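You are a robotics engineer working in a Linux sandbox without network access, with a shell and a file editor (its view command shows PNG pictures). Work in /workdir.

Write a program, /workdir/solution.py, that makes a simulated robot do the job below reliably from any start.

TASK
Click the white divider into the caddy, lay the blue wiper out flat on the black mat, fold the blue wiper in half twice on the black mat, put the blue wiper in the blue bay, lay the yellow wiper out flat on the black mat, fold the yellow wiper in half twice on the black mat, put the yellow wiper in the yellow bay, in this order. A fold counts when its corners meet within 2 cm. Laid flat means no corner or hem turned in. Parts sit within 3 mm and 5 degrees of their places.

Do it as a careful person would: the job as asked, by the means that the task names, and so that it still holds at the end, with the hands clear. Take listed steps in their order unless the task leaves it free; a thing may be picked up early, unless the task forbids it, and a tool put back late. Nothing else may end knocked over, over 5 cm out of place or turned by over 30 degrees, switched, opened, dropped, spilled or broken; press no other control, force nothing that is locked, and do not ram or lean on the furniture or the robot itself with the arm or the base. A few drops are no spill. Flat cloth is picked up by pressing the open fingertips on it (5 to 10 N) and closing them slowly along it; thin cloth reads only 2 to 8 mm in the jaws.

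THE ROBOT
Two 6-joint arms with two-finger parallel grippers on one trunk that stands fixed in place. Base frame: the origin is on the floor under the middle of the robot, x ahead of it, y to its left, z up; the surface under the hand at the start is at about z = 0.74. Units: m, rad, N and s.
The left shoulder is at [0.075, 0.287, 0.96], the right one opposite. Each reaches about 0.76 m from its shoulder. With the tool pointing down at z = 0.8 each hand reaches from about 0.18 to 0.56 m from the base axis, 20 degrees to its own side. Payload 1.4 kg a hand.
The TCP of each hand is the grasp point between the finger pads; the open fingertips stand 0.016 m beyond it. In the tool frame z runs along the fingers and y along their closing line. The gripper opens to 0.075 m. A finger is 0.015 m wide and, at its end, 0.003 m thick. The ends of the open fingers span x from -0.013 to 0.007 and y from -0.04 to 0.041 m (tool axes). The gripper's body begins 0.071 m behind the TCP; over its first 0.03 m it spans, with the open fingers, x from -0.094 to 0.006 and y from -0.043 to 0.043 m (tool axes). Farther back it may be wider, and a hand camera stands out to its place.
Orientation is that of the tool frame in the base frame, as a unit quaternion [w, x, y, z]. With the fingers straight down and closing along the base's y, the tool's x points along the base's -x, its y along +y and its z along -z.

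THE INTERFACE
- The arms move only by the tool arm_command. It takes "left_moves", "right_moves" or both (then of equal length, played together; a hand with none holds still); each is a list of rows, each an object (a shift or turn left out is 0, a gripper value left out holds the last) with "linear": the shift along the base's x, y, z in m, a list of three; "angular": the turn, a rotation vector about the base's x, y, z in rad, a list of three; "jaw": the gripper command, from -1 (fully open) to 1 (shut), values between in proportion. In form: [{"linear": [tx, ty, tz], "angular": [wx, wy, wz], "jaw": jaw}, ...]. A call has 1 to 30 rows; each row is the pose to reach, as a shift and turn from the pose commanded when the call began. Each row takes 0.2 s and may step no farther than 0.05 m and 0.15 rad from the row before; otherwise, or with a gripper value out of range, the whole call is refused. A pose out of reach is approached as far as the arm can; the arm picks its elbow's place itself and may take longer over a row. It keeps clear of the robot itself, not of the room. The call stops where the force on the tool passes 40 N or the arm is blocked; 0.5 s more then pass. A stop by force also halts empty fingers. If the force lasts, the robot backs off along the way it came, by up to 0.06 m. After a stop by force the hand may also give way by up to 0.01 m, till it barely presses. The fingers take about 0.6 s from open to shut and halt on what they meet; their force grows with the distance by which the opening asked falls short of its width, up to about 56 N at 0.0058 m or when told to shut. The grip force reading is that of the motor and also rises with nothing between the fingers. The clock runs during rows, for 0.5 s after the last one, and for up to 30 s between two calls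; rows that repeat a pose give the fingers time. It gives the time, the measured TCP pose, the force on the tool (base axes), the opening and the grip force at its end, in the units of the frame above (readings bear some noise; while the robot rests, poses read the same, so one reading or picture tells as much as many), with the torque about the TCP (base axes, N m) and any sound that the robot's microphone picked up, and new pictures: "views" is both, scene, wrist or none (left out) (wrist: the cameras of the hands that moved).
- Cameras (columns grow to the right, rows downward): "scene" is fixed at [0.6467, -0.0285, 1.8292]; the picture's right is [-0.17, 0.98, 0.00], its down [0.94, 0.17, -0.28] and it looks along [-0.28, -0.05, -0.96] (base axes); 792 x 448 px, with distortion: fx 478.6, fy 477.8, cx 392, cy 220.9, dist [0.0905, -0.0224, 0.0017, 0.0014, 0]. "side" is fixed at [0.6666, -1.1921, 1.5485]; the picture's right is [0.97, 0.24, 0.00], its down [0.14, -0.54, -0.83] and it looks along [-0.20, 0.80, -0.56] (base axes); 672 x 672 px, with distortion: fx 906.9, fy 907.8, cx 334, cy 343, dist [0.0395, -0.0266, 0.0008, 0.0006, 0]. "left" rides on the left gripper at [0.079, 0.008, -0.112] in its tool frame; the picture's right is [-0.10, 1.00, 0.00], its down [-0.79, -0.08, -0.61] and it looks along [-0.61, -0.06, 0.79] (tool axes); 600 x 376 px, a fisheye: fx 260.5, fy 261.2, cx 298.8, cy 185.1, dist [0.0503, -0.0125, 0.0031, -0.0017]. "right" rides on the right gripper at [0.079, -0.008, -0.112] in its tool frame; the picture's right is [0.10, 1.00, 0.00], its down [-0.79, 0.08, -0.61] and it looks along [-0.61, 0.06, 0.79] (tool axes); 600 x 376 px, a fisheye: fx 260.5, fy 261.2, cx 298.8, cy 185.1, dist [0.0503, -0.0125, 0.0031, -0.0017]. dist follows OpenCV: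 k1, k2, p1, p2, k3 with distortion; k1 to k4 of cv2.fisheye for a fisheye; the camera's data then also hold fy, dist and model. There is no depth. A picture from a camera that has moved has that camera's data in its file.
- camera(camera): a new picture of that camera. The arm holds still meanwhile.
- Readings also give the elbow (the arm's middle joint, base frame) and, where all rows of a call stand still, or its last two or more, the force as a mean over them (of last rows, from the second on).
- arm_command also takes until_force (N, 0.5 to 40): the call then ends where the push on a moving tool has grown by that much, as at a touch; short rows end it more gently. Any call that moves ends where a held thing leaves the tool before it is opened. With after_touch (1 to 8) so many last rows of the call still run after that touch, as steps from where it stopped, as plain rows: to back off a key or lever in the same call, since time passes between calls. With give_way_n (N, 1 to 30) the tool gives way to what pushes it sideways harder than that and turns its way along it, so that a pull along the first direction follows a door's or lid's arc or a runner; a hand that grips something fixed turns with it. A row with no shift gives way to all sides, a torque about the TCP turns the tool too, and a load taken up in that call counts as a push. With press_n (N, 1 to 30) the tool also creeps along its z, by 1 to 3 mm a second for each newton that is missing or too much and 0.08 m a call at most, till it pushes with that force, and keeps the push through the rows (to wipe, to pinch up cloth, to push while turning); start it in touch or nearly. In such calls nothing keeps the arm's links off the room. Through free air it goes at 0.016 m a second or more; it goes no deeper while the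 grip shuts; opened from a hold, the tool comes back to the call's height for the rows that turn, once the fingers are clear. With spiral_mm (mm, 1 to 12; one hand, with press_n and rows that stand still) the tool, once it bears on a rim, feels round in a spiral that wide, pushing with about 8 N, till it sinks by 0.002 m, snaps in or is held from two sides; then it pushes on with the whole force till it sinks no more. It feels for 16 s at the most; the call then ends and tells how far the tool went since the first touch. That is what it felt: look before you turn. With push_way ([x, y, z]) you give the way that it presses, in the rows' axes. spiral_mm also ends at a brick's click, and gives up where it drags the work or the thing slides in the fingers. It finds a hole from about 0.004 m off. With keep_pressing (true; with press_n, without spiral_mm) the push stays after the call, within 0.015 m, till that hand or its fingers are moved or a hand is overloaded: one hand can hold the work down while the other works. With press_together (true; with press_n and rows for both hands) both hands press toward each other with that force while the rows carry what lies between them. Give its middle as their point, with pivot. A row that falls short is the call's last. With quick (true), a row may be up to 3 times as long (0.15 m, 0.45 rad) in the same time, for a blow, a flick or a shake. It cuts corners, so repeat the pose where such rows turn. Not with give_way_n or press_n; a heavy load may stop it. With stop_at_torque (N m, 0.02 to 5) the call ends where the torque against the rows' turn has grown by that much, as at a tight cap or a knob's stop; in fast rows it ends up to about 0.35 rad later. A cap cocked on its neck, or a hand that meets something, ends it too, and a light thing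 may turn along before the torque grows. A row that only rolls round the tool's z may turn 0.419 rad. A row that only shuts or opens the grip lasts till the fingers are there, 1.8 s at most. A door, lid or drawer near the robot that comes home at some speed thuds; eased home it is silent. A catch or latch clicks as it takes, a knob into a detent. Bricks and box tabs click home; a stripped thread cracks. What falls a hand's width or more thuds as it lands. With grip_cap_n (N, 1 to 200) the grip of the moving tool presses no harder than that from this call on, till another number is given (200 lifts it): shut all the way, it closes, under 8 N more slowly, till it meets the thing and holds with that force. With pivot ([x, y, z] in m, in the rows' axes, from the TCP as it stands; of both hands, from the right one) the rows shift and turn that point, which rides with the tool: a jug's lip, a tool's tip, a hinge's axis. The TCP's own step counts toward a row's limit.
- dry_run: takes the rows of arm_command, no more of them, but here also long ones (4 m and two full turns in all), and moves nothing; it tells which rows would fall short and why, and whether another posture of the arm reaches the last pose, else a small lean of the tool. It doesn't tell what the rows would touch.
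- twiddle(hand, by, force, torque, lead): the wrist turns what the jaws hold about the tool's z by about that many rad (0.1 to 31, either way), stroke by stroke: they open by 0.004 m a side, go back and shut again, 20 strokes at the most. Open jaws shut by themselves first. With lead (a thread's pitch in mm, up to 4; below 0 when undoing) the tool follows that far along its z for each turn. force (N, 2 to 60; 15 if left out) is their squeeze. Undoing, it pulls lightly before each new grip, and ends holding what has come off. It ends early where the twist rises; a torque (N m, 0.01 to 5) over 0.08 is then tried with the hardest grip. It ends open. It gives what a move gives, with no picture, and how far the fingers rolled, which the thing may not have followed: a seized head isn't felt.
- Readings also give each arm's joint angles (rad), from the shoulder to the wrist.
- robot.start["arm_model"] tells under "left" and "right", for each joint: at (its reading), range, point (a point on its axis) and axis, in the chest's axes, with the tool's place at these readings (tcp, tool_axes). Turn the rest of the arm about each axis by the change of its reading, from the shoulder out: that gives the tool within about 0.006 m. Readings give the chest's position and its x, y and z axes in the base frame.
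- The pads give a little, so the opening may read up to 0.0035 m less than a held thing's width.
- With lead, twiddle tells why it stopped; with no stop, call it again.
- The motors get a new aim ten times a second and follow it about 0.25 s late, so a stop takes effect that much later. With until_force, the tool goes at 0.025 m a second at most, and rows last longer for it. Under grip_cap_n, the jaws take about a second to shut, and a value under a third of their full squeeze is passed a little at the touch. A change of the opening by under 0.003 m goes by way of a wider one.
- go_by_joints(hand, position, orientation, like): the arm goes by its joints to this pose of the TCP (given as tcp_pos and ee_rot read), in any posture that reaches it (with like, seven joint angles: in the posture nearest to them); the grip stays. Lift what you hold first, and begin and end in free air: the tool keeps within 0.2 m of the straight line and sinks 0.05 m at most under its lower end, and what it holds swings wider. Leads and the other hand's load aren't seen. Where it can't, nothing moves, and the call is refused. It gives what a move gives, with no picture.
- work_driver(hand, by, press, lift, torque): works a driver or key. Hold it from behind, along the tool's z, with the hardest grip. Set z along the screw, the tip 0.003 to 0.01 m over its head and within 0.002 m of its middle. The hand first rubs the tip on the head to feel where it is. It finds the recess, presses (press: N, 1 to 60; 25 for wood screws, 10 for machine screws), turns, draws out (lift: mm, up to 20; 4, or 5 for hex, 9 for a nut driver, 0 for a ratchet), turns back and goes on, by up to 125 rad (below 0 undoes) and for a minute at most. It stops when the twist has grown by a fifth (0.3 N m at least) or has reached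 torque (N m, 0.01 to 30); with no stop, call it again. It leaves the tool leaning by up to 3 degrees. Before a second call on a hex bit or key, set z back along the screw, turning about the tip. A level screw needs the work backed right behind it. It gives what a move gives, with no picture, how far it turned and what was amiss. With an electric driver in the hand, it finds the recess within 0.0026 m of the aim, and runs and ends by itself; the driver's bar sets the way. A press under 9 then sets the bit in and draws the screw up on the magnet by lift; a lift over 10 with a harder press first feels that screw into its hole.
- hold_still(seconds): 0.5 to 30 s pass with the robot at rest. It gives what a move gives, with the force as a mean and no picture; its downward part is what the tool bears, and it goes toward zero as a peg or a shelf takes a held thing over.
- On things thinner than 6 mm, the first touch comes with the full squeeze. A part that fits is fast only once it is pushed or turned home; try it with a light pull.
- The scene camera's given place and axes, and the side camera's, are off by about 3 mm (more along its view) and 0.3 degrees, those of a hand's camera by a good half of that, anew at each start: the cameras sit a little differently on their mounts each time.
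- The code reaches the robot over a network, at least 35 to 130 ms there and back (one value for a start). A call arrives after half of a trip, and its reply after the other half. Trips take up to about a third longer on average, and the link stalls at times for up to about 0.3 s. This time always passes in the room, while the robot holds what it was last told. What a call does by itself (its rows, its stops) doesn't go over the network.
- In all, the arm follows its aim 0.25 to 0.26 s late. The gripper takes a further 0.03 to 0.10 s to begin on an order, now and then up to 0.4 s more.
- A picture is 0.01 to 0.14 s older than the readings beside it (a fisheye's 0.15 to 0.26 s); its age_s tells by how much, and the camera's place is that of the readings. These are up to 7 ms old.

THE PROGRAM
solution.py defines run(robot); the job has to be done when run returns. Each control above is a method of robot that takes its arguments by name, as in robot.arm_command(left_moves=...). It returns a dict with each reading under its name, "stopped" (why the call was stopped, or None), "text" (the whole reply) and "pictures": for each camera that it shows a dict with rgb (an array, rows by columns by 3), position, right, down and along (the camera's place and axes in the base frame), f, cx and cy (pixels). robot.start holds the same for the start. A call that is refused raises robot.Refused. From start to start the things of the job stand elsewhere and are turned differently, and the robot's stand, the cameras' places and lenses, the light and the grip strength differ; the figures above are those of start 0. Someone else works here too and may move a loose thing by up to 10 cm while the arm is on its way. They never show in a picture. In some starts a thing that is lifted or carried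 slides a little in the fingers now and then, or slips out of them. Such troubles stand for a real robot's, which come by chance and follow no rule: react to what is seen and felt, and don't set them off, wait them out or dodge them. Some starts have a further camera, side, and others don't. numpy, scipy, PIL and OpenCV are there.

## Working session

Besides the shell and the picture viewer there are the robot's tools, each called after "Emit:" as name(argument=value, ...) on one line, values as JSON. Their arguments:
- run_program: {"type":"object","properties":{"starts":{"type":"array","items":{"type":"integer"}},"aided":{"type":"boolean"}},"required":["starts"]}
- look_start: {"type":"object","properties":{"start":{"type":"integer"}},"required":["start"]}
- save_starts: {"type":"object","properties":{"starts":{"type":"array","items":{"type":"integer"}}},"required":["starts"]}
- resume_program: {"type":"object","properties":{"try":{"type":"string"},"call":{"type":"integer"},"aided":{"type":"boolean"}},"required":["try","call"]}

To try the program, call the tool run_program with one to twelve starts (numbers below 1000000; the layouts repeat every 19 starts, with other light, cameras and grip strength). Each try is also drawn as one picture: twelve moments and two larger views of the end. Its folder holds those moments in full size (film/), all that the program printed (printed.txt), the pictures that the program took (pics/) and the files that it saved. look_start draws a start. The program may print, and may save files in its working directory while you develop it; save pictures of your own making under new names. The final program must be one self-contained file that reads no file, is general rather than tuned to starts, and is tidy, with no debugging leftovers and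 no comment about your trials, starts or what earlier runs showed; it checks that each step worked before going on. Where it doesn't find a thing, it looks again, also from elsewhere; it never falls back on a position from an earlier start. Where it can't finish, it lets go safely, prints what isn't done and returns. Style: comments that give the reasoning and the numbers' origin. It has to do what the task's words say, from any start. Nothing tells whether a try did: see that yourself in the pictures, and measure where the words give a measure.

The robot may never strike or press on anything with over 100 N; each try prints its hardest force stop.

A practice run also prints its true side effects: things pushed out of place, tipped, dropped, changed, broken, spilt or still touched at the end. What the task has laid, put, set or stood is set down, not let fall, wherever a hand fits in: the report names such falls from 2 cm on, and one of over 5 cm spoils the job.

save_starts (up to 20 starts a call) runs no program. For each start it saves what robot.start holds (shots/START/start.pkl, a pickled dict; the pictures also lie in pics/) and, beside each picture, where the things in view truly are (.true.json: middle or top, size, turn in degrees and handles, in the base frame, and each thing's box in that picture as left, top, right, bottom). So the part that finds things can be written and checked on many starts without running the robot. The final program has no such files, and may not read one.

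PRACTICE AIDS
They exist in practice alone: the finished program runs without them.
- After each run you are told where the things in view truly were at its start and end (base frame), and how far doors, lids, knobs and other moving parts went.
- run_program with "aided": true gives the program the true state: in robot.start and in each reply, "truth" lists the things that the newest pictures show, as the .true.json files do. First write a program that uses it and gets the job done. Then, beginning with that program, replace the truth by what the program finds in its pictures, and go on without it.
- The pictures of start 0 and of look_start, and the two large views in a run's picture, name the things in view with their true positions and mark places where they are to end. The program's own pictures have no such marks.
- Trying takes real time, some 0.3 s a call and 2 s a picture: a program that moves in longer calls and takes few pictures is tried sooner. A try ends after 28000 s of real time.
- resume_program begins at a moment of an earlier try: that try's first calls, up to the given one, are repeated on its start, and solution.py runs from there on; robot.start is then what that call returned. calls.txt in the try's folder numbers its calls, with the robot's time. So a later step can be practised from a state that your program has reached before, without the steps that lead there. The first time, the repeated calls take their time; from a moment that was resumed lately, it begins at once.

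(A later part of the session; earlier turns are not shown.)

```bash
cd /workdir; cat parts/70_handling.py; cat solution.py
```

```text
# ----------------------------------------------------------------------------------------------
# Handling cloth with the fingertips.
# ----------------------------------------------------------------------------------------------

PINCH = 0.04  # the least opening that gathers a ridge tall enough to hold
MARGIN = 0.016  # nearer to a hem, a closing finger slides off it
HOVER = 0.07  # from here a hand's camera sees both the cloth and enough landmarks
BITE = 0.028  # of a hem, this much makes a loop that holds, yet springs flat when let go


def lean(turn, way, angle):
    """The orientation with the wrist swung toward the heading way."""
    return Rotation.from_rotvec(toward(way + 90) * np.radians(angle)) * turn


class Scoop:
    """A grip on an edge: one finger pins the cloth, the other sweeps the edge up against it."""

    def __init__(self, pin, out, yaw, tilt, bite=BITE):
        self.pin, self.out, self.yaw, self.tilt = pin, out, yaw, tilt
        self.gap = bite + 0.012
        self.shut = pin, tool(yaw, tilt)

    def pose(self, misses):
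        """Rolled by 2 degrees, the sweeping finger stands a ply lower than the other. A miss
        means that it rode over the edge, or else that the other did not pin: try both ways."""
        return (self.pin + toward(self.out) * self.gap / 2,
                lean(self.shut[1], self.out, (2, 4, 0.5)[misses % 3]))


class Handling:
    """The moves from which a wiper's steps are made."""

    def __init__(self, work, colour):
        self.work, self.arms, self.bench, self.colour = work, work.arms, work.bench, colour
        self.hand = work.arms.hand
        self.outline = self.other = self.doubted = None
        self.misses = dict.fromkeys(HANDS, 0)

    def see(self):
        for cam in self.work.viewpoints("left"):
            self.outline = Outline.find(cam, self.bench, self.colour)
            self.other = Outline.find(cam, self.bench, "yellow") if self.colour == "blue" else None
            if self.outline:
                return self.outline
        raise Trouble("it is nowhere to be seen")

    def on_mat(self, wish, length, width):
        """The place nearest to wish for a piece this size: on the mat, clear of the other wiper."""
        places = TopView.grid(wish - 0.25, wish + 0.25, MAT_Z, 0.005).reshape(-1, 3)
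        corners = places[:, None] + rectangle(np.zeros(3), length, width, 0)
        lack = np.maximum(0.02 - depth_inside(self.bench.mat_outline, corners).min(1), 0)
        if self.other:
            clear = np.abs(self.other.points[::4, :2] - places[:, None, :2]) - (length / 2, width / 2)
            lack += 0.5 * np.maximum(0.04 - clear.max(-1).min(-1), 0)
        return places[np.argmin(norm(places - wish, axis=1) + 6 * lack)]

    def lies_on_mat(self, quad):
        return depth_inside(self.bench.mat_outline, quad.corners).min() > 0.002

    def surface(self, point):
        return at(point, self.bench.ground(point) + PLY / 2)

    def still_there(self, cam, point):
        """Whether a hand's camera shows the cloth round a point as the outline has it."""
        view = TopView(cam, point - 0.04, point + 0.04, self.outline.view.z, 0.001)
        expected = sample(self.outline.mask.astype(np.float32), self.outline.view.cell(view.points))
        _, found = hue(view, self.colour)  # in the hand's shadow it falls to a third
        missing, extra = (morph(wrong & view.seen, cv2.MORPH_OPEN, 3).sum() / (view.seen.sum() + 1)
                          for wrong in ((found < 0.2) & (expected > 0.5),
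                                        (found > 0.6) & (expected < 0.5)))
        print("TEST still", round(missing, 2), round(extra, 2))
        # Seen aslant, a heap also covers ground behind it. If the next overview shows the wiper
        # where it was, the alarm is not believed again.
        unmoved = self.doubted is not None and norm(self.doubted - self.outline.middle) < 0.004
        if unmoved or (missing < 0.1 and extra < 0.2):
            return True
        self.doubted = self.outline.middle
        return False

    def touch(self, poses, gap, force):
        """Set the open fingertips on the cloth and press."""
        arms = self.arms
        over = {name: self.hand[name].leaning(tip + HOVER * UP, turn)
                for name, (tip, turn) in poses.items()}
        need(arms.travel(over, gap=gap, views="wrist"), "a hand could not get there")
        for name, (tip, _) in poses.items():
            need(self.still_there(arms.look(name), tip), "it has been moved")
        down = {name: [self.hand[name].leaning(tip + height * UP, turn) for height in (0.015, 0.002)]
                for name, (tip, turn) in poses.items()}
        need(arms.move(down, speed=0.06), "a hand was blocked")
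        arms.stay(poses, [None] * 4, press_n=force)

    def pinch(self, poses):
        self.touch(poses, PINCH, 7)
        self.arms.stay(poses, [PINCH * 2 / 3, PINCH / 3, 0, 0], press_n=7)
        self.tighten(poses)
        self.check_grip(poses)

    def scoop(self, grips, hold=0.0, force=8):
        arms, rows = self.arms, {}
        self.touch({name: grip.pose(self.misses[name]) for name, grip in grips.items()},
                   {name: grip.gap for name, grip in grips.items()}, force)
        DEBUG("pressed", self, grips)
        for name, grip in grips.items():
            tip, turn = arms.commanded[name]
            rows[name] = [(tip - toward(grip.out) * 0.45 * (grip.gap - gap), turn, gap)
                          for gap in (*np.linspace(grip.gap, hold, 6)[1:], hold)]
        arms.play(rows, press_n=force)
        self.tighten(grips)
        DEBUG("scooped", self, grips)
        self.misses.update({name: (self.misses[name] + 1) * (not self.holds(name)) for name in grips})
        self.check_grip(grips)

    def tighten(self, names):
        """Fingers that rub on the mat are slow: give them time to reach their full squeeze."""
        if min(map(self.arms.squeeze, names)) < 25:
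            self.arms.stay(names, [0, 0])

    def holds(self, name):
        """Shut on a ridge of cloth the jaws read 2 mm, and under 0.5 mm on nothing."""
        return self.arms.gap(name) > 0.0008 and self.arms.squeeze(name) > 1.5

    def check_grip(self, names):
        need(all(map(self.holds, names)), "it is not in the fingers")

    def carry(self, ways, **options):
        need(self.arms.move(ways, **options), "a hand could not go on")
        self.check_grip(ways)

    def let_go(self, names, gap=0.05):
        self.arms.stay(names, [gap / 2, gap, gap])
        self.arms.rise(names, 0.05)

    def put_down(self):
        """Lower whatever a hand still holds to the bench, and free the hands."""
        arms = self.arms
        poses = {name: arms.where(name) for name in HANDS}
        busy = [name for name in HANDS if norm(poses[name][0] - PARKED[name][0]) > 0.05]
        holding = [name for name in busy if arms.gap(name) < 0.02
                   and poses[name][0][2] > TABLE_Z + 0.03]
        if holding:
            shift = self.bench.mat[0] - 0.07 - np.mean([poses[name][0][0] for name in holding])
            arms.move({name: self.hand[name].leaning(at(poses[name][0] + [shift, 0, 0], MAT_Z + 0.015),
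                                                     tool(yaw_and_tilt(poses[name][1])[0], 15))
                       for name in holding}, speed=0.1)
        if busy:
            arms.stay(busy, [0.02, 0.05, 0.05])
            arms.rise(busy, HOVER)

    def slide(self, paths, turn=0.0, gap=0.01):
        """Press lightly and push the cloth along: it clings to the pads more than to the mat."""
        ways = {}
        for name, path in paths.items():
            yaws = self.hand[name].bearing(np.mean(path, 0)) + np.linspace(-turn, turn, len(path)) / 2
            ways[name] = [self.hand[name].pose(self.surface(place), yaw, 10)
                          for place, yaw in zip(path, yaws)]
        self.touch({name: way[0] for name, way in ways.items()}, gap, 3)
        sunk = {name: (self.arms.where(name)[0] - way[0][0]) * UP for name, way in ways.items()}
        self.arms.move({name: [(tip + sunk[name], turn) for tip, turn in way[1:]]
                        for name, way in ways.items()}, speed=0.05, press_n=3, rest=1)
        self.arms.rise(paths, HOVER)

    def turn(self, middle, goal, spots, angle):
        """Slide the whole wiper round by angle and its middle to goal, with a hand on each spot."""
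        self.slide({name: [mix(middle, goal, share) + spun(spot - middle, share * angle)
                           for share in np.linspace(0, 1, 7)] for name, spot in zip(HANDS, spots)},
                   angle, gap=0.03)


import sys; sys.path.insert(0,'/workdir')
from dev import *
import dev
@guard
def run(robot):
    fix_start(robot); w=Workplace(robot); col='blue' if seed()<57 else 'yellow'; page_hooks(col,('in',))
    Handling.see=dev._see
    f=SecondFold(w,col); f.run(); dev.see(f); spread(col,'end')
```

```bash
cd /workdir; cat parts/30_arms.py
```

```text
# ----------------------------------------------------------------------------------------------
# The arms. A pose is (place of the fingertips, orientation of the tool).
# ----------------------------------------------------------------------------------------------

HANDS = ("left", "right")
SIDE = {"left": 1, "right": -1}
TIP = np.array([-0.003, 0.0, 0.016])  # middle of the fingers' ends, from the TCP, in tool axes
OPEN = 0.075
POINT_DOWN = Rotation.from_matrix(np.diag([-1.0, 1.0, -1.0]))
# Link lengths and joint ranges, read off robot.start["arm_model"].
SHOULDER_OUT, SHOULDER_Z, UPPER_ARM, FOREARM, WRIST_LINK = 0.02, 0.96, 0.264, 0.2522, 0.074
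WRIST_FROM_TCP = np.array([-0.0442, 0.0, -0.1665])
MOST_TWIST = 104  # the wrist rolls by 118 degrees either way; leaning the tool uses up the rest
# The hand's camera hangs under a tool that leans outward: at this tilt it clears the table by 2 cm.
LOW_TILT = 38
TRAVEL_Z = TABLE_Z + 0.075  # the divider and a crumpled wiper stand up to 66 mm high


def tool(yaw, tilt=0.0):
    """Fingers down, closing across the heading yaw, their tips leaning that way by tilt."""
    return Rotation.from_euler("ZY", [yaw, -tilt], degrees=True) * POINT_DOWN


def yaw_and_tilt(turn):
    across, fingers = turn.as_matrix().T[1:]
    yaw = wrap(heading(across) - 90)
    return yaw, np.degrees(np.arctan2(fingers @ toward(yaw), -fingers[2]))


def hands_apart(poses):
    """Whether two grippers keep clear, each taken as 6 cm balls round body, camera and wrist."""
    balls = np.array([(-0.055, 0, -0.09), (0, 0, -0.09), (0.06, 0, -0.115), WRIST_FROM_TCP])
    one, other = (tip + turn.apply(balls - TIP) for tip, turn in poses)
    return norm(one[:, None] - other, axis=-1).min() > 0.12


class Hand:
    """One arm's reach, and what its camera has shown about the error of its readings."""

    # The error (rotation vector, shift) is taken as offsets of the six joints, plus the scene
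    # camera's own offset, plus a part that changes over a hand's width, plus the gears' play.
    JOINT_SPREAD = np.radians([1.5, 2.5, 3.5, 4.0, 1.5, 2.5]) ** 2
    FRAME_SPREAD = np.diag([0.006] * 3 + [0.006] * 3) ** 2
    LOCAL_SPREAD = np.diag([0.005] * 3 + [0.002] * 3) ** 2
    PLAY_SPREAD = np.diag([0.003] * 3 + [0.0015] * 3) ** 2

    def __init__(self, name, start):
        self.name = name
        self.base = at(start["arm_model"][name]["point"][0], SHOULDER_Z)
        self.sightings, self.weights = [], []

    def posture(self, tip, turn):
        """Inverse kinematics: least room to a joint's end (rad), the joints' axes and places."""
        axes = turn.as_matrix()
        wrist = tip + axes @ (WRIST_FROM_TCP - TIP)
        out = unit(at(wrist - self.base, 0))
        across = np.array([-out[1], out[0], 0.0])
        pitch = np.arctan2(axes[:, 2] @ out, axes[2, 2]) % (2 * np.pi)
        shoulder = self.base + SHOULDER_OUT * out
        knuckle = wrist - WRIST_LINK * (np.sin(pitch) * out + np.cos(pitch) * UP)
        span = knuckle - shoulder
        cosine = (span @ span - UPPER_ARM ** 2 - FOREARM ** 2) / (2 * UPPER_ARM * FOREARM)
        bend = np.arccos(min(max(cosine, -1), 1))
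        lift = np.arctan2(span @ out, span[2]) - np.arctan2(FOREARM * np.sin(bend),
                                                            UPPER_ARM + FOREARM * np.cos(bend))
        elbow = shoulder + UPPER_ARM * (np.sin(lift) * out + np.cos(lift) * UP)
        swing = np.sin(pitch) * UP - np.cos(pitch) * out
        # The elbow reads 0.24 rad when straight; it is kept 0.3 rad short of that singularity.
        room = min(bend - 0.3, 2.814 - bend, 2.059 - lift, 1.535 + lift,
                   1.535 - abs(pitch - lift - bend - 0.24),
                   2.059 - np.arccos(min(max(-axes[:, 0] @ swing, -1), 1)))
        return (room, np.array([UP, across, across, across, swing, axes[:, 2]]),
                np.array([self.base, shoulder, elbow, knuckle, wrist, wrist]))

    def bearing(self, point):
        return heading(point - self.base)

    def least_tilt(self, tip, yaw, least=0):
        """The least tilt with which the fingertips reach a place, or None."""
        if self.bearing(tip) * SIDE[self.name] < -57:
            return None  # farther across, the forearm would meet the trunk
        if abs(yaw - self.bearing(tip)) > MOST_TWIST:
            return None
        most = min(80, LOW_TILT + 250 * max(tip[2] - TABLE_Z - 0.01, 0))
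        error = self.error(tip, tool(yaw, least))
        read_tip, undo = tip - error[3:], Rotation.from_rotvec(-error[:3])
        for tilt in np.arange(min(least, most), most + 1, 2):
            if self.posture(read_tip, undo * tool(yaw, tilt))[0] > 0.13:
                return tilt
        return None

    def pose(self, tip, yaw, least=0):
        tilt = self.least_tilt(tip, yaw, least)
        return tip, tool(yaw, max(least, LOW_TILT) if tilt is None else tilt)

    def leaning(self, tip, turn):
        """The pose with its fingertips leant outward just as far as the reach needs."""
        axis = toward(self.bearing(tip) - 90)
        for angle in np.radians(np.arange(0, 62, 2)):
            pose = tip, Rotation.from_rotvec(angle * axis) * turn
            if self.posture(*self.corrected(pose, -1))[0] > 0.13:
                break
        return pose

    def _features(self, tip, turn):
        _, axes, places = self.posture(tip, turn)
        jacobian = np.hstack([axes, np.cross(axes, tip - places)]).T
        return jacobian, np.concatenate([tip / 0.12, turn.as_matrix().ravel() / 1.2])

    def _kinship(self, a, b):
        near = np.exp(-0.5 * np.sum((a[1] - b[1]) ** 2))
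        return (a[0] * self.JOINT_SPREAD) @ b[0].T + self.FRAME_SPREAD + near * self.LOCAL_SPREAD

    def error(self, tip, turn):
        """The expected error of the readings at a pose (Gaussian process regression)."""
        if not self.sightings:
            return np.zeros(6)
        here = self._features(tip, turn)
        error = sum(self._kinship(here, s[0]) @ w for s, w in zip(self.sightings, self.weights))
        # The play stays as last seen so long as the hand has hardly moved.
        still = np.exp(-0.5 * np.sum((here[1] - self.sightings[-1][0][1]) ** 2) / 0.6 ** 2)
        return error + still * self.PLAY_SPREAD @ self.weights[-1]

    def learn(self, tip, turn, error, spread):
        self.sightings = self.sightings[-19:] + [(self._features(tip, turn), error, spread)]
        matrix = np.block([[self._kinship(a[0], b[0]) + (a is b) * (a[2] + self.PLAY_SPREAD)
                            for b in self.sightings] for a in self.sightings])
        errors = np.concatenate([s[1] for s in self.sightings])
        self.weights = np.linalg.solve(matrix, errors).reshape(-1, 6)

    def corrected(self, pose, sign):
        """From a read pose to the true one (sign 1), or back (sign -1)."""
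        error = sign * self.error(*pose)
        return pose[0] + error[3:], Rotation.from_rotvec(error[:3]) * pose[1]


class Arms:
    """Moves the hands to true poses and gives pictures with true camera places."""

    def __init__(self, robot):
        self.robot, self.reply = robot, robot.start
        self.hand = {name: Hand(name, robot.start) for name in HANDS}
        self.commanded = {name: self.read(name) for name in HANDS}
        self.landmarks = self.grey_patch = None
        self.tint = {}

    def read(self, name):
        w, x, y, z = self.reply[name + "_ee_rot"]
        turn = Rotation.from_quat([x, y, z, w])
        return self.reply[name + "_tcp_pos"] + turn.apply(TIP), turn

    def where(self, name):
        return self.hand[name].corrected(self.read(name), 1)

    def gap(self, name):
        return self.reply[name + "_finger_gap"]

    def squeeze(self, name):
        return self.reply[name + "_grasp_force"]

    def heard(self):
        return self.reply["text"].partition("heard:")[2].partition("\n")[0]

    def push(self, name):
        """How hard the hand bears on what is under it."""
        return self.reply.get(name + "_mean force", self.reply[name + "_force"])[2]

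    def play(self, rows, views=None, **options):
        """Play each hand's rows of (fingertips, orientation, opening), given as they are read.

        Tells whether all of them were reached.
        """
        if "press_n" in options:
            options["push_way"] = [0, 0, -1]  # along leaning fingers it would skid
        while all(rows.values()):
            call = dict(options)
            for name in rows:
                tip, turn = self.commanded[name]
                moves = call[name + "_moves"] = []
                for to, to_turn, gap in rows[name][:30]:
                    shift = to - to_turn.apply(TIP) - tip + turn.apply(TIP)
                    moves.append({"linear": shift.tolist(),
                                  "angular": (to_turn * turn.inv()).as_rotvec().tolist()})
                    if gap is not None:
                        moves[-1]["jaw"] = float(np.clip(1 - 2 * gap / OPEN, -1, 1))
                    self.commanded[name] = to, to_turn
                if views and len(rows[name]) <= 30:
                    call["views"] = views
            self.reply = self.robot.arm_command(**call)
            text = self.reply["text"]
            short = bool(self.reply["stopped"]) or "out of reach" in text
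            if short or "press_n" in options:
                self.settle(rows)
            # Cloth that only settles in the jaws stops a call too; the caller checks its grip.
            stirred = re.search(r"stopped in row (\d+).*left the tool", text)
            if short and not stirred:
                return False
            rows = {name: r[int(stirred[1]) if stirred else 30:] for name, r in rows.items()}
            if stirred and all(rows.values()):  # the arm was behind its rows when it stopped
                bridge = self.rows_through({name: r[0][:2] for name, r in rows.items()}, 0.2, None)
                rows = {name: bridge[name][:-1] + rows[name] for name in rows}
        return True

    def rows_through(self, ways, speed, gap):
        rows, last = {name: [] for name in ways}, dict(self.commanded)
        gaps = gap if isinstance(gap, dict) else dict.fromkeys(ways, gap)
        for stage in zip(*map(listed, ways.values())):
            goal = dict(zip(ways, stage))
            shift = {name: goal[name][0] - last[name][0] for name in ways}
            swing = {name: (goal[name][1] * last[name][1].inv()).as_rotvec() for name in ways}
            # A row lasts 0.2 s and may turn 0.15 rad.
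            count = max(int(max(norm(shift[name]) / (0.2 * speed), norm(swing[name]) / 0.12))
                        for name in ways) + 1
            for name, share in itertools.product(ways, np.arange(1, count + 1) / count):
                rows[name].append((last[name][0] + share * shift[name],
                                   Rotation.from_rotvec(share * swing[name]) * last[name][1],
                                   gaps[name]))
            last = goal
        return rows

    def move(self, ways, **options):
        """Move hands together through true poses: ways holds a pose or a list for each hand."""
        return self.glide({name: [self.hand[name].corrected(pose, -1) for pose in listed(way)]
                           for name, way in ways.items()}, **options)

    def glide(self, ways, speed=0.15, gap=None, rest=0, **options):
        """The same for poses as they are read; rest rows at the end let the arm catch up."""
        rows = self.rows_through(ways, speed, gap)
        if options.get("views"):
            rest = max(rest, 3)  # the arm and the picture are each a quarter of a second late
        return self.play({name: r + r[-1:] * rest for name, r in rows.items()}, **options)

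    def travel(self, goals, **options):
        """Go to poses in arcs round the shoulders, high enough to pass over everything."""
        ways = {}
        for name, (goal, goal_turn) in goals.items():
            hand, ends = self.hand[name], (self.where(name), (goal, goal_turn))
            floor = TRAVEL_Z if norm((goal - ends[0][0])[:2]) > 0.03 else 0
            ends = np.array([(hand.bearing(tip), norm((tip - hand.base)[:2]), max(tip[2], floor),
                              *yaw_and_tilt(turn)) for tip, turn in ends])
            ends[:, 3] = ends[:, 0] + np.clip(wrap(ends[:, 3] - ends[:, 0]), -MOST_TWIST, MOST_TWIST)
            ways[name] = [hand.leaning(at(hand.base + radius * toward(bearing), z), tool(yaw, tilt))
                          for bearing, radius, z, yaw, tilt in np.linspace(*ends, 5)]
            ways[name].append((goal, goal_turn))
        done = self.move(ways, speed=0.22, rest=1, **options)
        self.settle(goals)
        return done

    def untangle(self, name, tip, turn):
        """Let the robot find its own way to a pose, where a straight one has failed."""
        try:
            self.reply = self.robot.go_by_joints(hand=name, position=(tip - turn.apply(TIP)).tolist(),
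                                                 orientation=np.roll(turn.as_quat(), 1).tolist())
        except self.robot.Refused as refusal:
            print(f"The {name} arm finds no way: {refusal}")
        self.settle([name])

    def stay(self, names, gaps, **options):
        """Hold the pose for one row for each opening in gaps (None leaves the fingers be)."""
        return self.play({name: [(*self.commanded[name], gap) for gap in gaps] for name in names},
                         **options)

    def rise(self, names, height, **options):
        """Lift straight up, leaning the tool only where the reach needs it."""
        poses = {name: self.where(name) for name in names}
        done = self.move({name: self.hand[name].leaning(tip + height * UP, turn)
                          for name, (tip, turn) in poses.items()}, **options)
        self.settle(names)
        return done

    def settle(self, names):
        """In free air the arm rests where it is told: this sheds what pressing left unknown."""
        self.commanded.update({name: self.read(name) for name in names})

    def picture(self, camera):
        """The picture that came with the last move, or a new one, without its colour cast."""
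        cam = self.reply["pictures"].pop(camera, None)
        cam = dict(cam or self.robot.camera(camera=camera)["pictures"][camera])
        cam["clear"] = np.ones(cam["rgb"].shape[:2], bool)
        if camera in HANDS:
            cam["clear"] = clear_of_gripper(cam, *self.read(camera), self.gap(camera))
        if camera not in self.tint and self.grey_patch is not None:
            seen = sample(cam["rgb"] * cam["clear"][..., None], project(cam, self.grey_patch))
            grey = seen[(seen.min(-1) > 25) & (seen.min(-1) > 0.7 * seen.max(-1))]
            if len(grey) > 400:
                self.tint[camera] = np.float32(grey.mean() / grey.mean(0))
        cam["rgb"] = cam["rgb"] * self.tint.get(camera, np.ones(3, np.float32))
        return cam

    def look(self, name, landmarks=None):
        """A picture of the hand's camera at its true place; the hand learns from it."""
        cam, hand, (tip, turn) = self.picture(name), self.hand[name], self.read(name)
        guess = hand.error(tip, turn)
        edges = (landmarks or self.landmarks)(displaced(cam, guess, tip)["position"])
        # Unseen, the hand may be 6 degrees (30 pixels) off; later, a degree or two.
        angle, shift, reaches = 0.06, 0.012, (30, 20, 10, 5, 3, 3)
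        if len(hand.sightings) > 1:
            angle, shift, reaches = 0.015, 0.006, (12, 7, 4, 3)
        error, information, fitted = fit_edges(lambda x: displaced(cam, x, tip), edge_layers(cam),
                                               edges, guess,
                                               np.diag([angle] * 3 + [shift] * 3) ** 2, reaches)
        if len(fitted) >= 35:
            hand.learn(tip, turn, error, np.linalg.inv(information / 2 + np.eye(6) * 100))
        cam["located"] = len(fitted) >= 100
        if not cam["located"]:
            error = hand.error(tip, turn)
        cam["hand"] = tip + error[3:], Rotation.from_rotvec(error[:3]) * turn
        return displaced(cam, error, tip)


def clear_of_gripper(cam, tip, turn, gap):
    """The pixels of a hand's camera that lie inside its image circle and beside the gripper."""
    g = gap / 2
    # Hulls, in tool axes, that just cover a finger and the gripper's body in the picture.
    finger = np.array([(0.004, g - 0.001, 0.018), (0.004, g + 0.005, 0.018),
                       (0.008, g + 0.013, -0.03), (0.012, g + 0.021, -0.068),
                       (0.004, g + 0.02, -0.082), (-0.055, g - 0.002, -0.068),
                       (0.008, g - 0.001, -0.068)])
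    body = [(0.008, s * y, z) for s in (1, -1)
            for y, z in ((0.044, -0.071), (0, -0.071), (0.04, -0.095), (0.03, -0.125))]
    clear = np.zeros(cam["rgb"].shape[:2], np.uint8)
    cv2.circle(clear, (round(cam["cx"]), round(cam["cy"])), clear.shape[1] // 2 - 2, 1, -1)
    for solid in (finger, finger * [1, -1, 1], body):
        pixels = project(cam, tip + turn.apply(solid - TIP))
        cv2.fillConvexPoly(clear, cv2.convexHull(pixels.astype(np.int32)), 0)
    return clear > 0
```

```bash
cd /workdir; cat parts/40_bench.py parts/75_flat.py
```

```text
# ----------------------------------------------------------------------------------------------
# The rigid things on the bench. Their sizes were measured on the parts themselves.
# ----------------------------------------------------------------------------------------------

MAT_SIZE, MAT_Z = (0.43, 0.40), TABLE_Z + 0.003
CADDY_SIZE, CADDY_FLOOR_Z, CADDY_RIM_Z = (0.374, 0.184), TABLE_Z + 0.004, TABLE_Z + 0.036
LABEL_SIZE, LABEL_Z, BAY_OFFSET = (0.15, 0.15), TABLE_Z + 0.007, 0.096  # one on each bay's floor
BENCH_LOW, BENCH_HIGH = (0.1, -0.85), (1.0, 0.8)  # a little more than the two arms can reach
PARKED = {name: (np.array([0.11, 0.57 * SIDE[name], 0.93]), tool(65 * SIDE[name]))
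          for name in HANDS}  # beside the robot, where no arm hides the bench


def seek(view, score, angles):
    """Place, heading and value of the best match of a pattern of rectangles.

    score(mean) gives the pattern's value at each cell, where mean(image, size, ahead, aside)
    is the image's mean over a rectangle that lies so far from the cell in the pattern's axes.
    """
    def mean(image, size, ahead=0.0, aside=0.0):
        cells = int(np.hypot(abs(ahead) + size[0] / 2, abs(aside) + size[1] / 2) / view.pitch) + 1
        x, y = np.mgrid[-cells:cells + 1, -cells:cells + 1] * view.pitch
        c, s, _ = toward(angle)
        inside = np.minimum(size[0] / 2 - np.abs(c * x + s * y - ahead),
                            size[1] / 2 - np.abs(c * y - s * x - aside))
        kernel = np.clip(inside / view.pitch + 0.5, 0, 1)
        return cv2.filter2D(image.astype(np.float32), -1, kernel / kernel.sum())

    best = (None, None, -np.inf)
    for angle in angles:
        value = score(mean)
        cell = np.unravel_index(value.argmax(), value.shape)
        if value[cell] > best[2]:
            best = (view.points[cell], float(angle), float(value[cell]))
    return best


def morph(mask, operation, cells):
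    disc = cv2.getStructuringElement(cv2.MORPH_ELLIPSE, (2 * cells + 1,) * 2)
    return cv2.morphologyEx(mask.astype(np.uint8), operation, disc) > 0


def fit_level(cam, edges, middle, reaches=(6, 4, 3, 2)):
    """How far edges must be shifted and turned about middle to fit, and how many then do."""
    def cam_of(x):
        return displaced(cam, -np.array([0, 0, x[2], x[0], x[1], 0]), middle + at(x, 0))

    x, _, fitted = fit_edges(cam_of, edge_layers(cam), edges, np.zeros(3),
                             np.diag([0.02, 0.02, 0.1]) ** 2, reaches)
    return at(x, 0), np.degrees(x[2]), fitted


class Bench:
    """Where the table top, the mat and the caddy are."""

    def __init__(self, cam):
        view = TopView(cam, BENCH_LOW, BENCH_HIGH, MAT_Z, 0.005)
        green = morph(greenish(view.rgb, 0.06) & view.seen, cv2.MORPH_OPEN, 2)
        if green.sum() * view.pitch ** 2 < 0.1:
            raise Trouble("the table top is not in view")
        dark = (view.rgb.max(-1) < 0.65 * np.median(view.rgb[green, 1])) & view.seen
        dark = np.where(coloured(view.rgb), 0.7, dark)  # a wiper may be lying on it
        rim = np.add(MAT_SIZE, 0.1)
        middle, angle, _ = seek(view, lambda mean: mean(dark, MAT_SIZE) + 2 * mean(green, rim)
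                                - 2 * mean(green, MAT_SIZE), range(-90, 90, 3))
        shift, turn, fitted = fit_level(cam, self._mat_edges(middle, angle), middle)
        if len(fitted) < 80:  # of about 200 points round the mat
            raise Trouble("the mat is not in view")
        self.mat, self.mat_angle = middle + shift, angle + turn
        self.mat_outline = rectangle(self.mat, *MAT_SIZE, self.mat_angle)
        self.table, table_edges = self._table(cam, view.points, green)
        self.fixed_edges = np.vstack([self._mat_edges(self.mat, self.mat_angle), *table_edges])
        self.caddy = self.caddy_angle = None

    @staticmethod
    def _mat_edges(middle, angle):
        return edge_points(rectangle(middle, *MAT_SIZE, angle), False, GREEN_EDGE, 0.008)

    @staticmethod
    def _table(cam, points, green):
        """The outline of the table that the robot faces, and those of its sides that show."""
        spans = [values[counts > 0.25 * counts.max()][[0, -1]] for values, counts in
                 ((points[:, 0, 0], green.sum(1)), (points[0, :, 1], green.sum(0)))]
        outline = rectangle(at(np.mean(spans, 1), TABLE_Z), *np.ptp(spans, axis=1), 0)
        edges, sides = edge_points(outline, True, GREEN_EDGE, 0.015), []
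        for quarter in range(4):
            side = edges[edges[:, 3:6] @ toward(90 * quarter) > 0.9]
            pivot = side[:, :3].mean(0)
            shift, turn, fitted = fit_level(cam, side, pivot)
            spin = Rotation.from_euler("z", turn, degrees=True)
            side[:, :3] = pivot + shift + spin.apply(side[:, :3] - pivot)
            if len(fitted) >= 20:
                sides.append(side[fitted.min():fitted.max() + 1])
        return outline, sides

    @staticmethod
    def caddy_edges(middle, angle, eye):
        """The caddy's outline and its labels' borders, so far as the walls let eye see them."""
        middle = at(middle, LABEL_Z)
        walls = edge_points(rectangle(middle, *CADDY_SIZE, angle), False, GREEN_EDGE, 0.008)
        from_outside = ((eye - walls[:, :3]) * walls[:, 3:6]).sum(1) > 0
        walls[:, 2] = np.where(from_outside, TABLE_Z, CADDY_RIM_Z)
        labels = np.vstack([edge_points(rectangle(middle + s * BAY_OFFSET * toward(angle),
                                                  *LABEL_SIZE, angle), True, LABEL_EDGE, 0.005)
                            for s in (1, -1)])
        at_rim = mix(labels[:, :3], eye, (CADDY_RIM_Z - LABEL_Z) / (eye[2] - LABEL_Z))
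        in_sight = depth_inside(rectangle(middle, *CADDY_SIZE, angle), at_rim) > 0.007
        return np.vstack([walls, labels[in_sight]])

    def find_caddy(self, cam):
        """The caddy is a frame of dark walls round two labels; it heads to the yellow one."""
        view = TopView(cam, BENCH_LOW, BENCH_HIGH, mix(TABLE_Z, CADDY_RIM_Z, 0.5), 0.005)
        light = np.log(view.rgb.max(-1) + 20)
        light[~view.seen] = np.median(light[view.seen])
        length, width = CADDY_SIZE

        def frame(mean):
            def wall(size, ahead, aside):
                inner, on, outer = (mean(light, size, ahead + d * np.sign(ahead),
                                         aside + d * np.sign(aside)) for d in (-0.04, -0.004, 0.02))
                return np.clip(np.minimum(inner, outer) - on, 0, 0.5)
            return sum(wall((0.008, 0.12), s * length / 2, 0) + wall((0.3, 0.008), 0, s * width / 2)
                       for s in (1, -1)) / 2

        middle, angle, value = seek(view, frame, range(-90, 90, 3))
        if value < 0.6:  # four plain walls give 1
            raise Trouble("the caddy is not in view")
        middle = at(middle, CADDY_FLOOR_Z)
        shift, turn, _ = fit_level(cam, self.caddy_edges(middle, angle, cam["position"]), middle)
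        middle, angle = middle + shift, angle + turn
        warmth = (view.rgb[..., 0] - view.rgb[..., 2]) * np.sign((view.points - middle)
                                                                 @ toward(angle))
        if warmth[depth_inside(rectangle(middle, *CADDY_SIZE, angle), view.points) > 0].sum() < 0:
            angle = wrap(angle + 180)
        self.caddy, self.caddy_angle = middle, angle

    def caddy_outline(self):
        return rectangle(self.caddy, *CADDY_SIZE, self.caddy_angle)

    def bay(self, colour):
        return self.caddy + toward(self.caddy_angle) * BAY_OFFSET * (-1 if colour == "blue" else 1)

    def ground(self, point):
        return MAT_Z if depth_inside(self.mat_outline, point) > 0 else TABLE_Z

    def caddy_landmarks(self, eye):
        return self.caddy_edges(self.caddy, self.caddy_angle, eye)

    def landmarks(self, eye):
        return np.vstack([self.fixed_edges, self.caddy_landmarks(eye)])


class Workplace:
    """The arms together with what they know of the bench."""

    def __init__(self, robot):
        self.arms = Arms(robot)
        self.bench = Bench(self.overview())
        self.arms.grey_patch = TopView.grid(self.bench.mat - 0.14, self.bench.mat + 0.14, MAT_Z,
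                                            0.005)
        cam = self.overview()  # now without its colour cast
        self.bench = Bench(cam)
        self.bench.find_caddy(cam)
        self.arms.landmarks = self.bench.landmarks

    def park(self, names=HANDS, views=None):
        away = {name: PARKED[name] for name in names
                if norm(self.arms.where(name)[0] - PARKED[name][0]) > 0.05}
        if away and not self.arms.travel(away, views=views):
            for name, pose in away.items():
                if not self.arms.travel({name: pose}):
                    self.arms.untangle(name, *pose)

    def overview(self):
        self.park(views="scene")
        return self.arms.picture("scene")

    def viewpoints(self, name):
        """Pictures in which to seek a thing: the scene camera's, then a hand's from high up."""
        yield self.overview()
        for yaw in (0, -45 * SIDE[name], 30 * SIDE[name]):
            tip = at(self.arms.hand[name].base + 0.3 * toward(yaw), TABLE_Z + 0.2)
            self.arms.travel({name: (tip, tool(yaw))}, gap=OPEN, views="wrist")
            yield self.arms.look(name)


class LayFlat(Handling):
    """Hang the wiper from the two ends of a hem, draw it out over the mat, and smooth it."""

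    RELEASE = 0.028  # let go this high, a held hem has room to uncurl; the rest lies already

    def __init__(self, work, colour):
        super().__init__(work, colour)
        self.place = None
        self.best_share = 0
        self.tried = []  # outward headings of the hems that have been hung to no avail

    def run(self):
        unsmoothed = None
        for _ in range(12):
            outline = self.see()
            # Between the hands, and so far out that they can face each other clear of the trunk.
            self.place = self.on_mat(np.array([0.435, -0.03, MAT_Z]), WIPER_SIDE, WIPER_SIDE)
            quad = Quad(outline)
            slack = WIPER_SIDE - quad.sides.min()
            opened = outline.share > 0.9 and quad.bluntness.max() < 0.024 and quad.waviness < 0.015
            print("TEST quad", round(outline.share, 3), (quad.sides * 1e3).round(), (quad.bluntness * 1e3).round(), round(quad.waviness * 1e3), round(quad.angle))
            if opened and slack < 0.009 and self.lies_on_mat(quad):
                return
            try:
                # Slack that smoothing doesn't lessen is a pleat or a hem turned in.
                if opened and (unsmoothed is None or slack < unsmoothed - 0.003):
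                    unsmoothed = slack
                    self.smooth(quad)
                else:
                    unsmoothed = None
                    self.spread()
            except Trouble as trouble:
                print(f"Laying the {self.colour} wiper flat: {trouble}; trying again.")
                self.put_down()
        raise Trouble("it does not lie flat")

    def spread(self):
        """Hang it from the likeliest hem, or first tow that hem to where both hands reach it."""
        if self.outline.share > self.best_share + 0.08:
            self.best_share, self.tried = self.outline.share, []
        options = []
        for doubt, first, second in self.outline.hems()[:6]:
            held, out = self.hem_grips(first, second), heading(second.tip - first.tip) - 90
            effort = 6 if not held else sum(grip.tilt + 80 - abs(yaw)
                                            for grip, yaw, _ in held.values()) / 70
            repeats = sum(abs(wrap(out - before)) < 45 for before in self.tried)
            options.append((doubt + effort + 7 * repeats, first, second, held, out))
        _, first, second, held, out = min(need(options or None, "no hem shows"),
                                          key=lambda option: option[0])
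        if held:
            turned = self.hang(held) - out
        elif norm(self.outline.middle - self.place) < 0.1 and abs(wrap(out, 180)) > 30:
            turned = self.swivel(-wrap(out, 180))
        else:
            turned = self.tow(first, second)
        self.tried = [before + turned for before in self.tried + [out] * bool(held)]

    def smooth(self, quad):
        """Slide the two corners that lack the most of their proper distance to their places."""
        middle, angle = (quad.middle, quad.angle) if self.lies_on_mat(quad) else (self.place, 0)
        # Only a little oversize: pulled harder on the bias, the weave would shear to a rhombus.
        square = rectangle(at(middle, quad.middle[2]), *[WIPER_SIDE + 0.005] * 2, angle)
        pair = max(([2, 1], [2, 0], [3, 1], [3, 0]), key=lambda pair:
                   norm(np.subtract(*square[pair])) - norm(np.subtract(*quad.corners[pair])))
        print("TEST smooth", pair)
        self.slide({name: np.array([quad.corners[i], square[i]])
                    + 0.03 * unit(quad.middle - quad.corners[i]) for name, i in zip(HANDS, pair)})

    def corner_grips(self, name, corner, tilts=(10, 20, 30)):
        """The scoops with which a hand can take a corner: over either edge, or over its tip."""
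        for skew, bite, aside in ((-45, BITE, -0.016), (0, 0.036, 0), (45, BITE, 0.016)):
            out = corner.inward + 180 + skew
            pin = self.surface(corner.tip - toward(out) * bite + toward(out + 90) * aside)
            if self.bench.ground(pin + toward(out) * (bite + 0.02)) < self.bench.ground(pin):
                continue  # the sweeping finger would catch on the mat's edge
            for yaw, least in itertools.product((wrap(out + 90), wrap(out - 90)), tilts):
                tilt = self.hand[name].least_tilt(pin + toward(out) * 0.033, yaw, least)
                if tilt is not None:
                    yield Scoop(pin, out, yaw, tilt, bite)

    def hem_grips(self, first, second):
        """For each hand (scoop, yaw once spread, distance from its corner along the hem), or None."""
        ends = sorted([(first, first.inward - 45), (second, second.inward + 45)],
                      key=lambda end: -end[0].tip[1])
        if ends[0][0].tip[1] - ends[1][0].tip[1] < 0.1:
            return None
        options = [[(grip, wrap(grip.yaw - hem - 90 * SIDE[name]),
                     (grip.pin - corner.tip) @ toward(hem))
                    for grip in self.corner_grips(name, corner)
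                    if -1 < wrap(grip.yaw - hem) * SIDE[name] < 91]
                   for name, (corner, hem) in zip(HANDS, ends)]
        pairs = [pair for pair in itertools.product(*options)
                 if hands_apart(grip.shut for grip, _, _ in pair)]
        # Hands that face each other hold the cloth in its own plane, so it hangs without pleats.
        best = min(pairs, key=lambda pair: sum(grip.tilt - abs(yaw) for grip, yaw, _ in pair),
                   default=None)
        return best and dict(zip(HANDS, best))

    def hang(self, held):
        grips = {name: grip for name, (grip, _, _) in held.items()}
        left, right = (grips[name].pin for name in HANDS)
        way = toward(0 if np.cross(left - right, self.outline.middle - right)[2] > 0 else 180)
        drop = WIPER_SIDE - 0.02  # what hangs below the fingertips
        end = self.place + way * (drop - WIPER_SIDE / 2)

        def path(*stations):
            return {name: [self.hand[name].leaning(
                end + toward(90 * SIDE[name]) * (WIPER_SIDE / 2 - used) - way * back + UP * height,
                tool(yaw, 10)) for back, height in stations] for name, (_, yaw, used) in held.items()}

        print("TEST hang", [(round(yaw), round(grip.tilt)) for grip, yaw, _ in held.values()])
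        self.scoop(grips)
        self.carry({name: self.hand[name].leaning(grip.pin + 0.05 * UP, grip.shut[1])
                    for name, grip in grips.items()}, speed=0.1)
        above = (end - self.outline.middle) @ way
        self.carry(path((above, 0.15), (above, drop + 0.03), (drop + 0.04, drop + 0.012)), speed=0.1,
                   rest=4)
        DEBUG("hung", self)
        self.carry(path((drop - 0.02, drop - 0.016), (0.03, 0.04), (0, self.RELEASE)), speed=0.08)
        self.let_go(HANDS)
        return heading(way)

    def swivel(self, angle):
        """Turn it where it lies, pressing at the two ends of a line through its middle."""
        outline = self.outline
        inner = outline.view.points[outline.depth > 0.6 * min(outline.depth.max(), 0.04)]
        spots = [inner[norm(inner - outline.middle - side * 0.1 * toward(90 - angle / 2),
                            axis=1).argmin()] for side in (1, -1)]
        print("TEST swivel", round(angle))
        self.turn(outline.middle, self.place, spots, angle)
        return angle

    def tow(self, first, second):
        """Tow it by one corner, so that the hem trails across the mat between the hands."""
        options, middle = [], self.outline.middle
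        goals = TopView.grid(self.place - 0.15, self.place + 0.151, MAT_Z, 0.03).reshape(-1, 3)
        for (corner, other), name in itertools.product(((first, second), (second, first)), HANDS):
            # The middle follows like a trailer, whose angle to the course dies away on a tractrix.
            pull, length = heading(corner.tip - middle), norm(corner.tip - middle) + 0.03
            askew = wrap(heading((goals - corner.tip).T) - pull)
            turns = askew - 2 * np.degrees(np.arctan(np.tan(np.radians(askew / 2)) * np.exp(
                -norm(goals - corner.tip, axis=1) / length)))
            ends = goals - [length * toward(pull + turn) for turn in turns]
            costs = (np.abs(wrap(heading(corner.tip - other.tip) + turns - 90, 180))
                     + 500 * norm(ends - self.place, axis=1) + 2 * np.maximum(np.abs(askew) - 60, 0))
            for grip in self.corner_grips(name, corner, (10,)):
                for i in np.argsort(costs)[:25]:
                    tilt = self.hand[name].least_tilt(goals[i], grip.yaw + turns[i])
                    if tilt is not None:
                        skew = abs(wrap(grip.out - corner.inward - 180))
                        options.append((costs[i] + grip.tilt + (tilt + skew) / 2, name, grip,
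                                        goals[i], turns[i]))
                        break
        _, name, grip, goal, turn = min(need(options or None, "no corner is within reach"),
                                        key=lambda option: option[0])
        print("TEST tow", name, round(grip.yaw), round(grip.tilt), goal[:2], round(turn))
        self.scoop({name: grip})
        self.carry({name: [self.hand[name].pose(mix(grip.pin, goal, share ** 2) + 0.02 * UP,
                                                grip.yaw + share * turn)
                           for share in np.linspace(0, 1, 4)]}, speed=0.1)
        self.let_go([name])
        return turn
```

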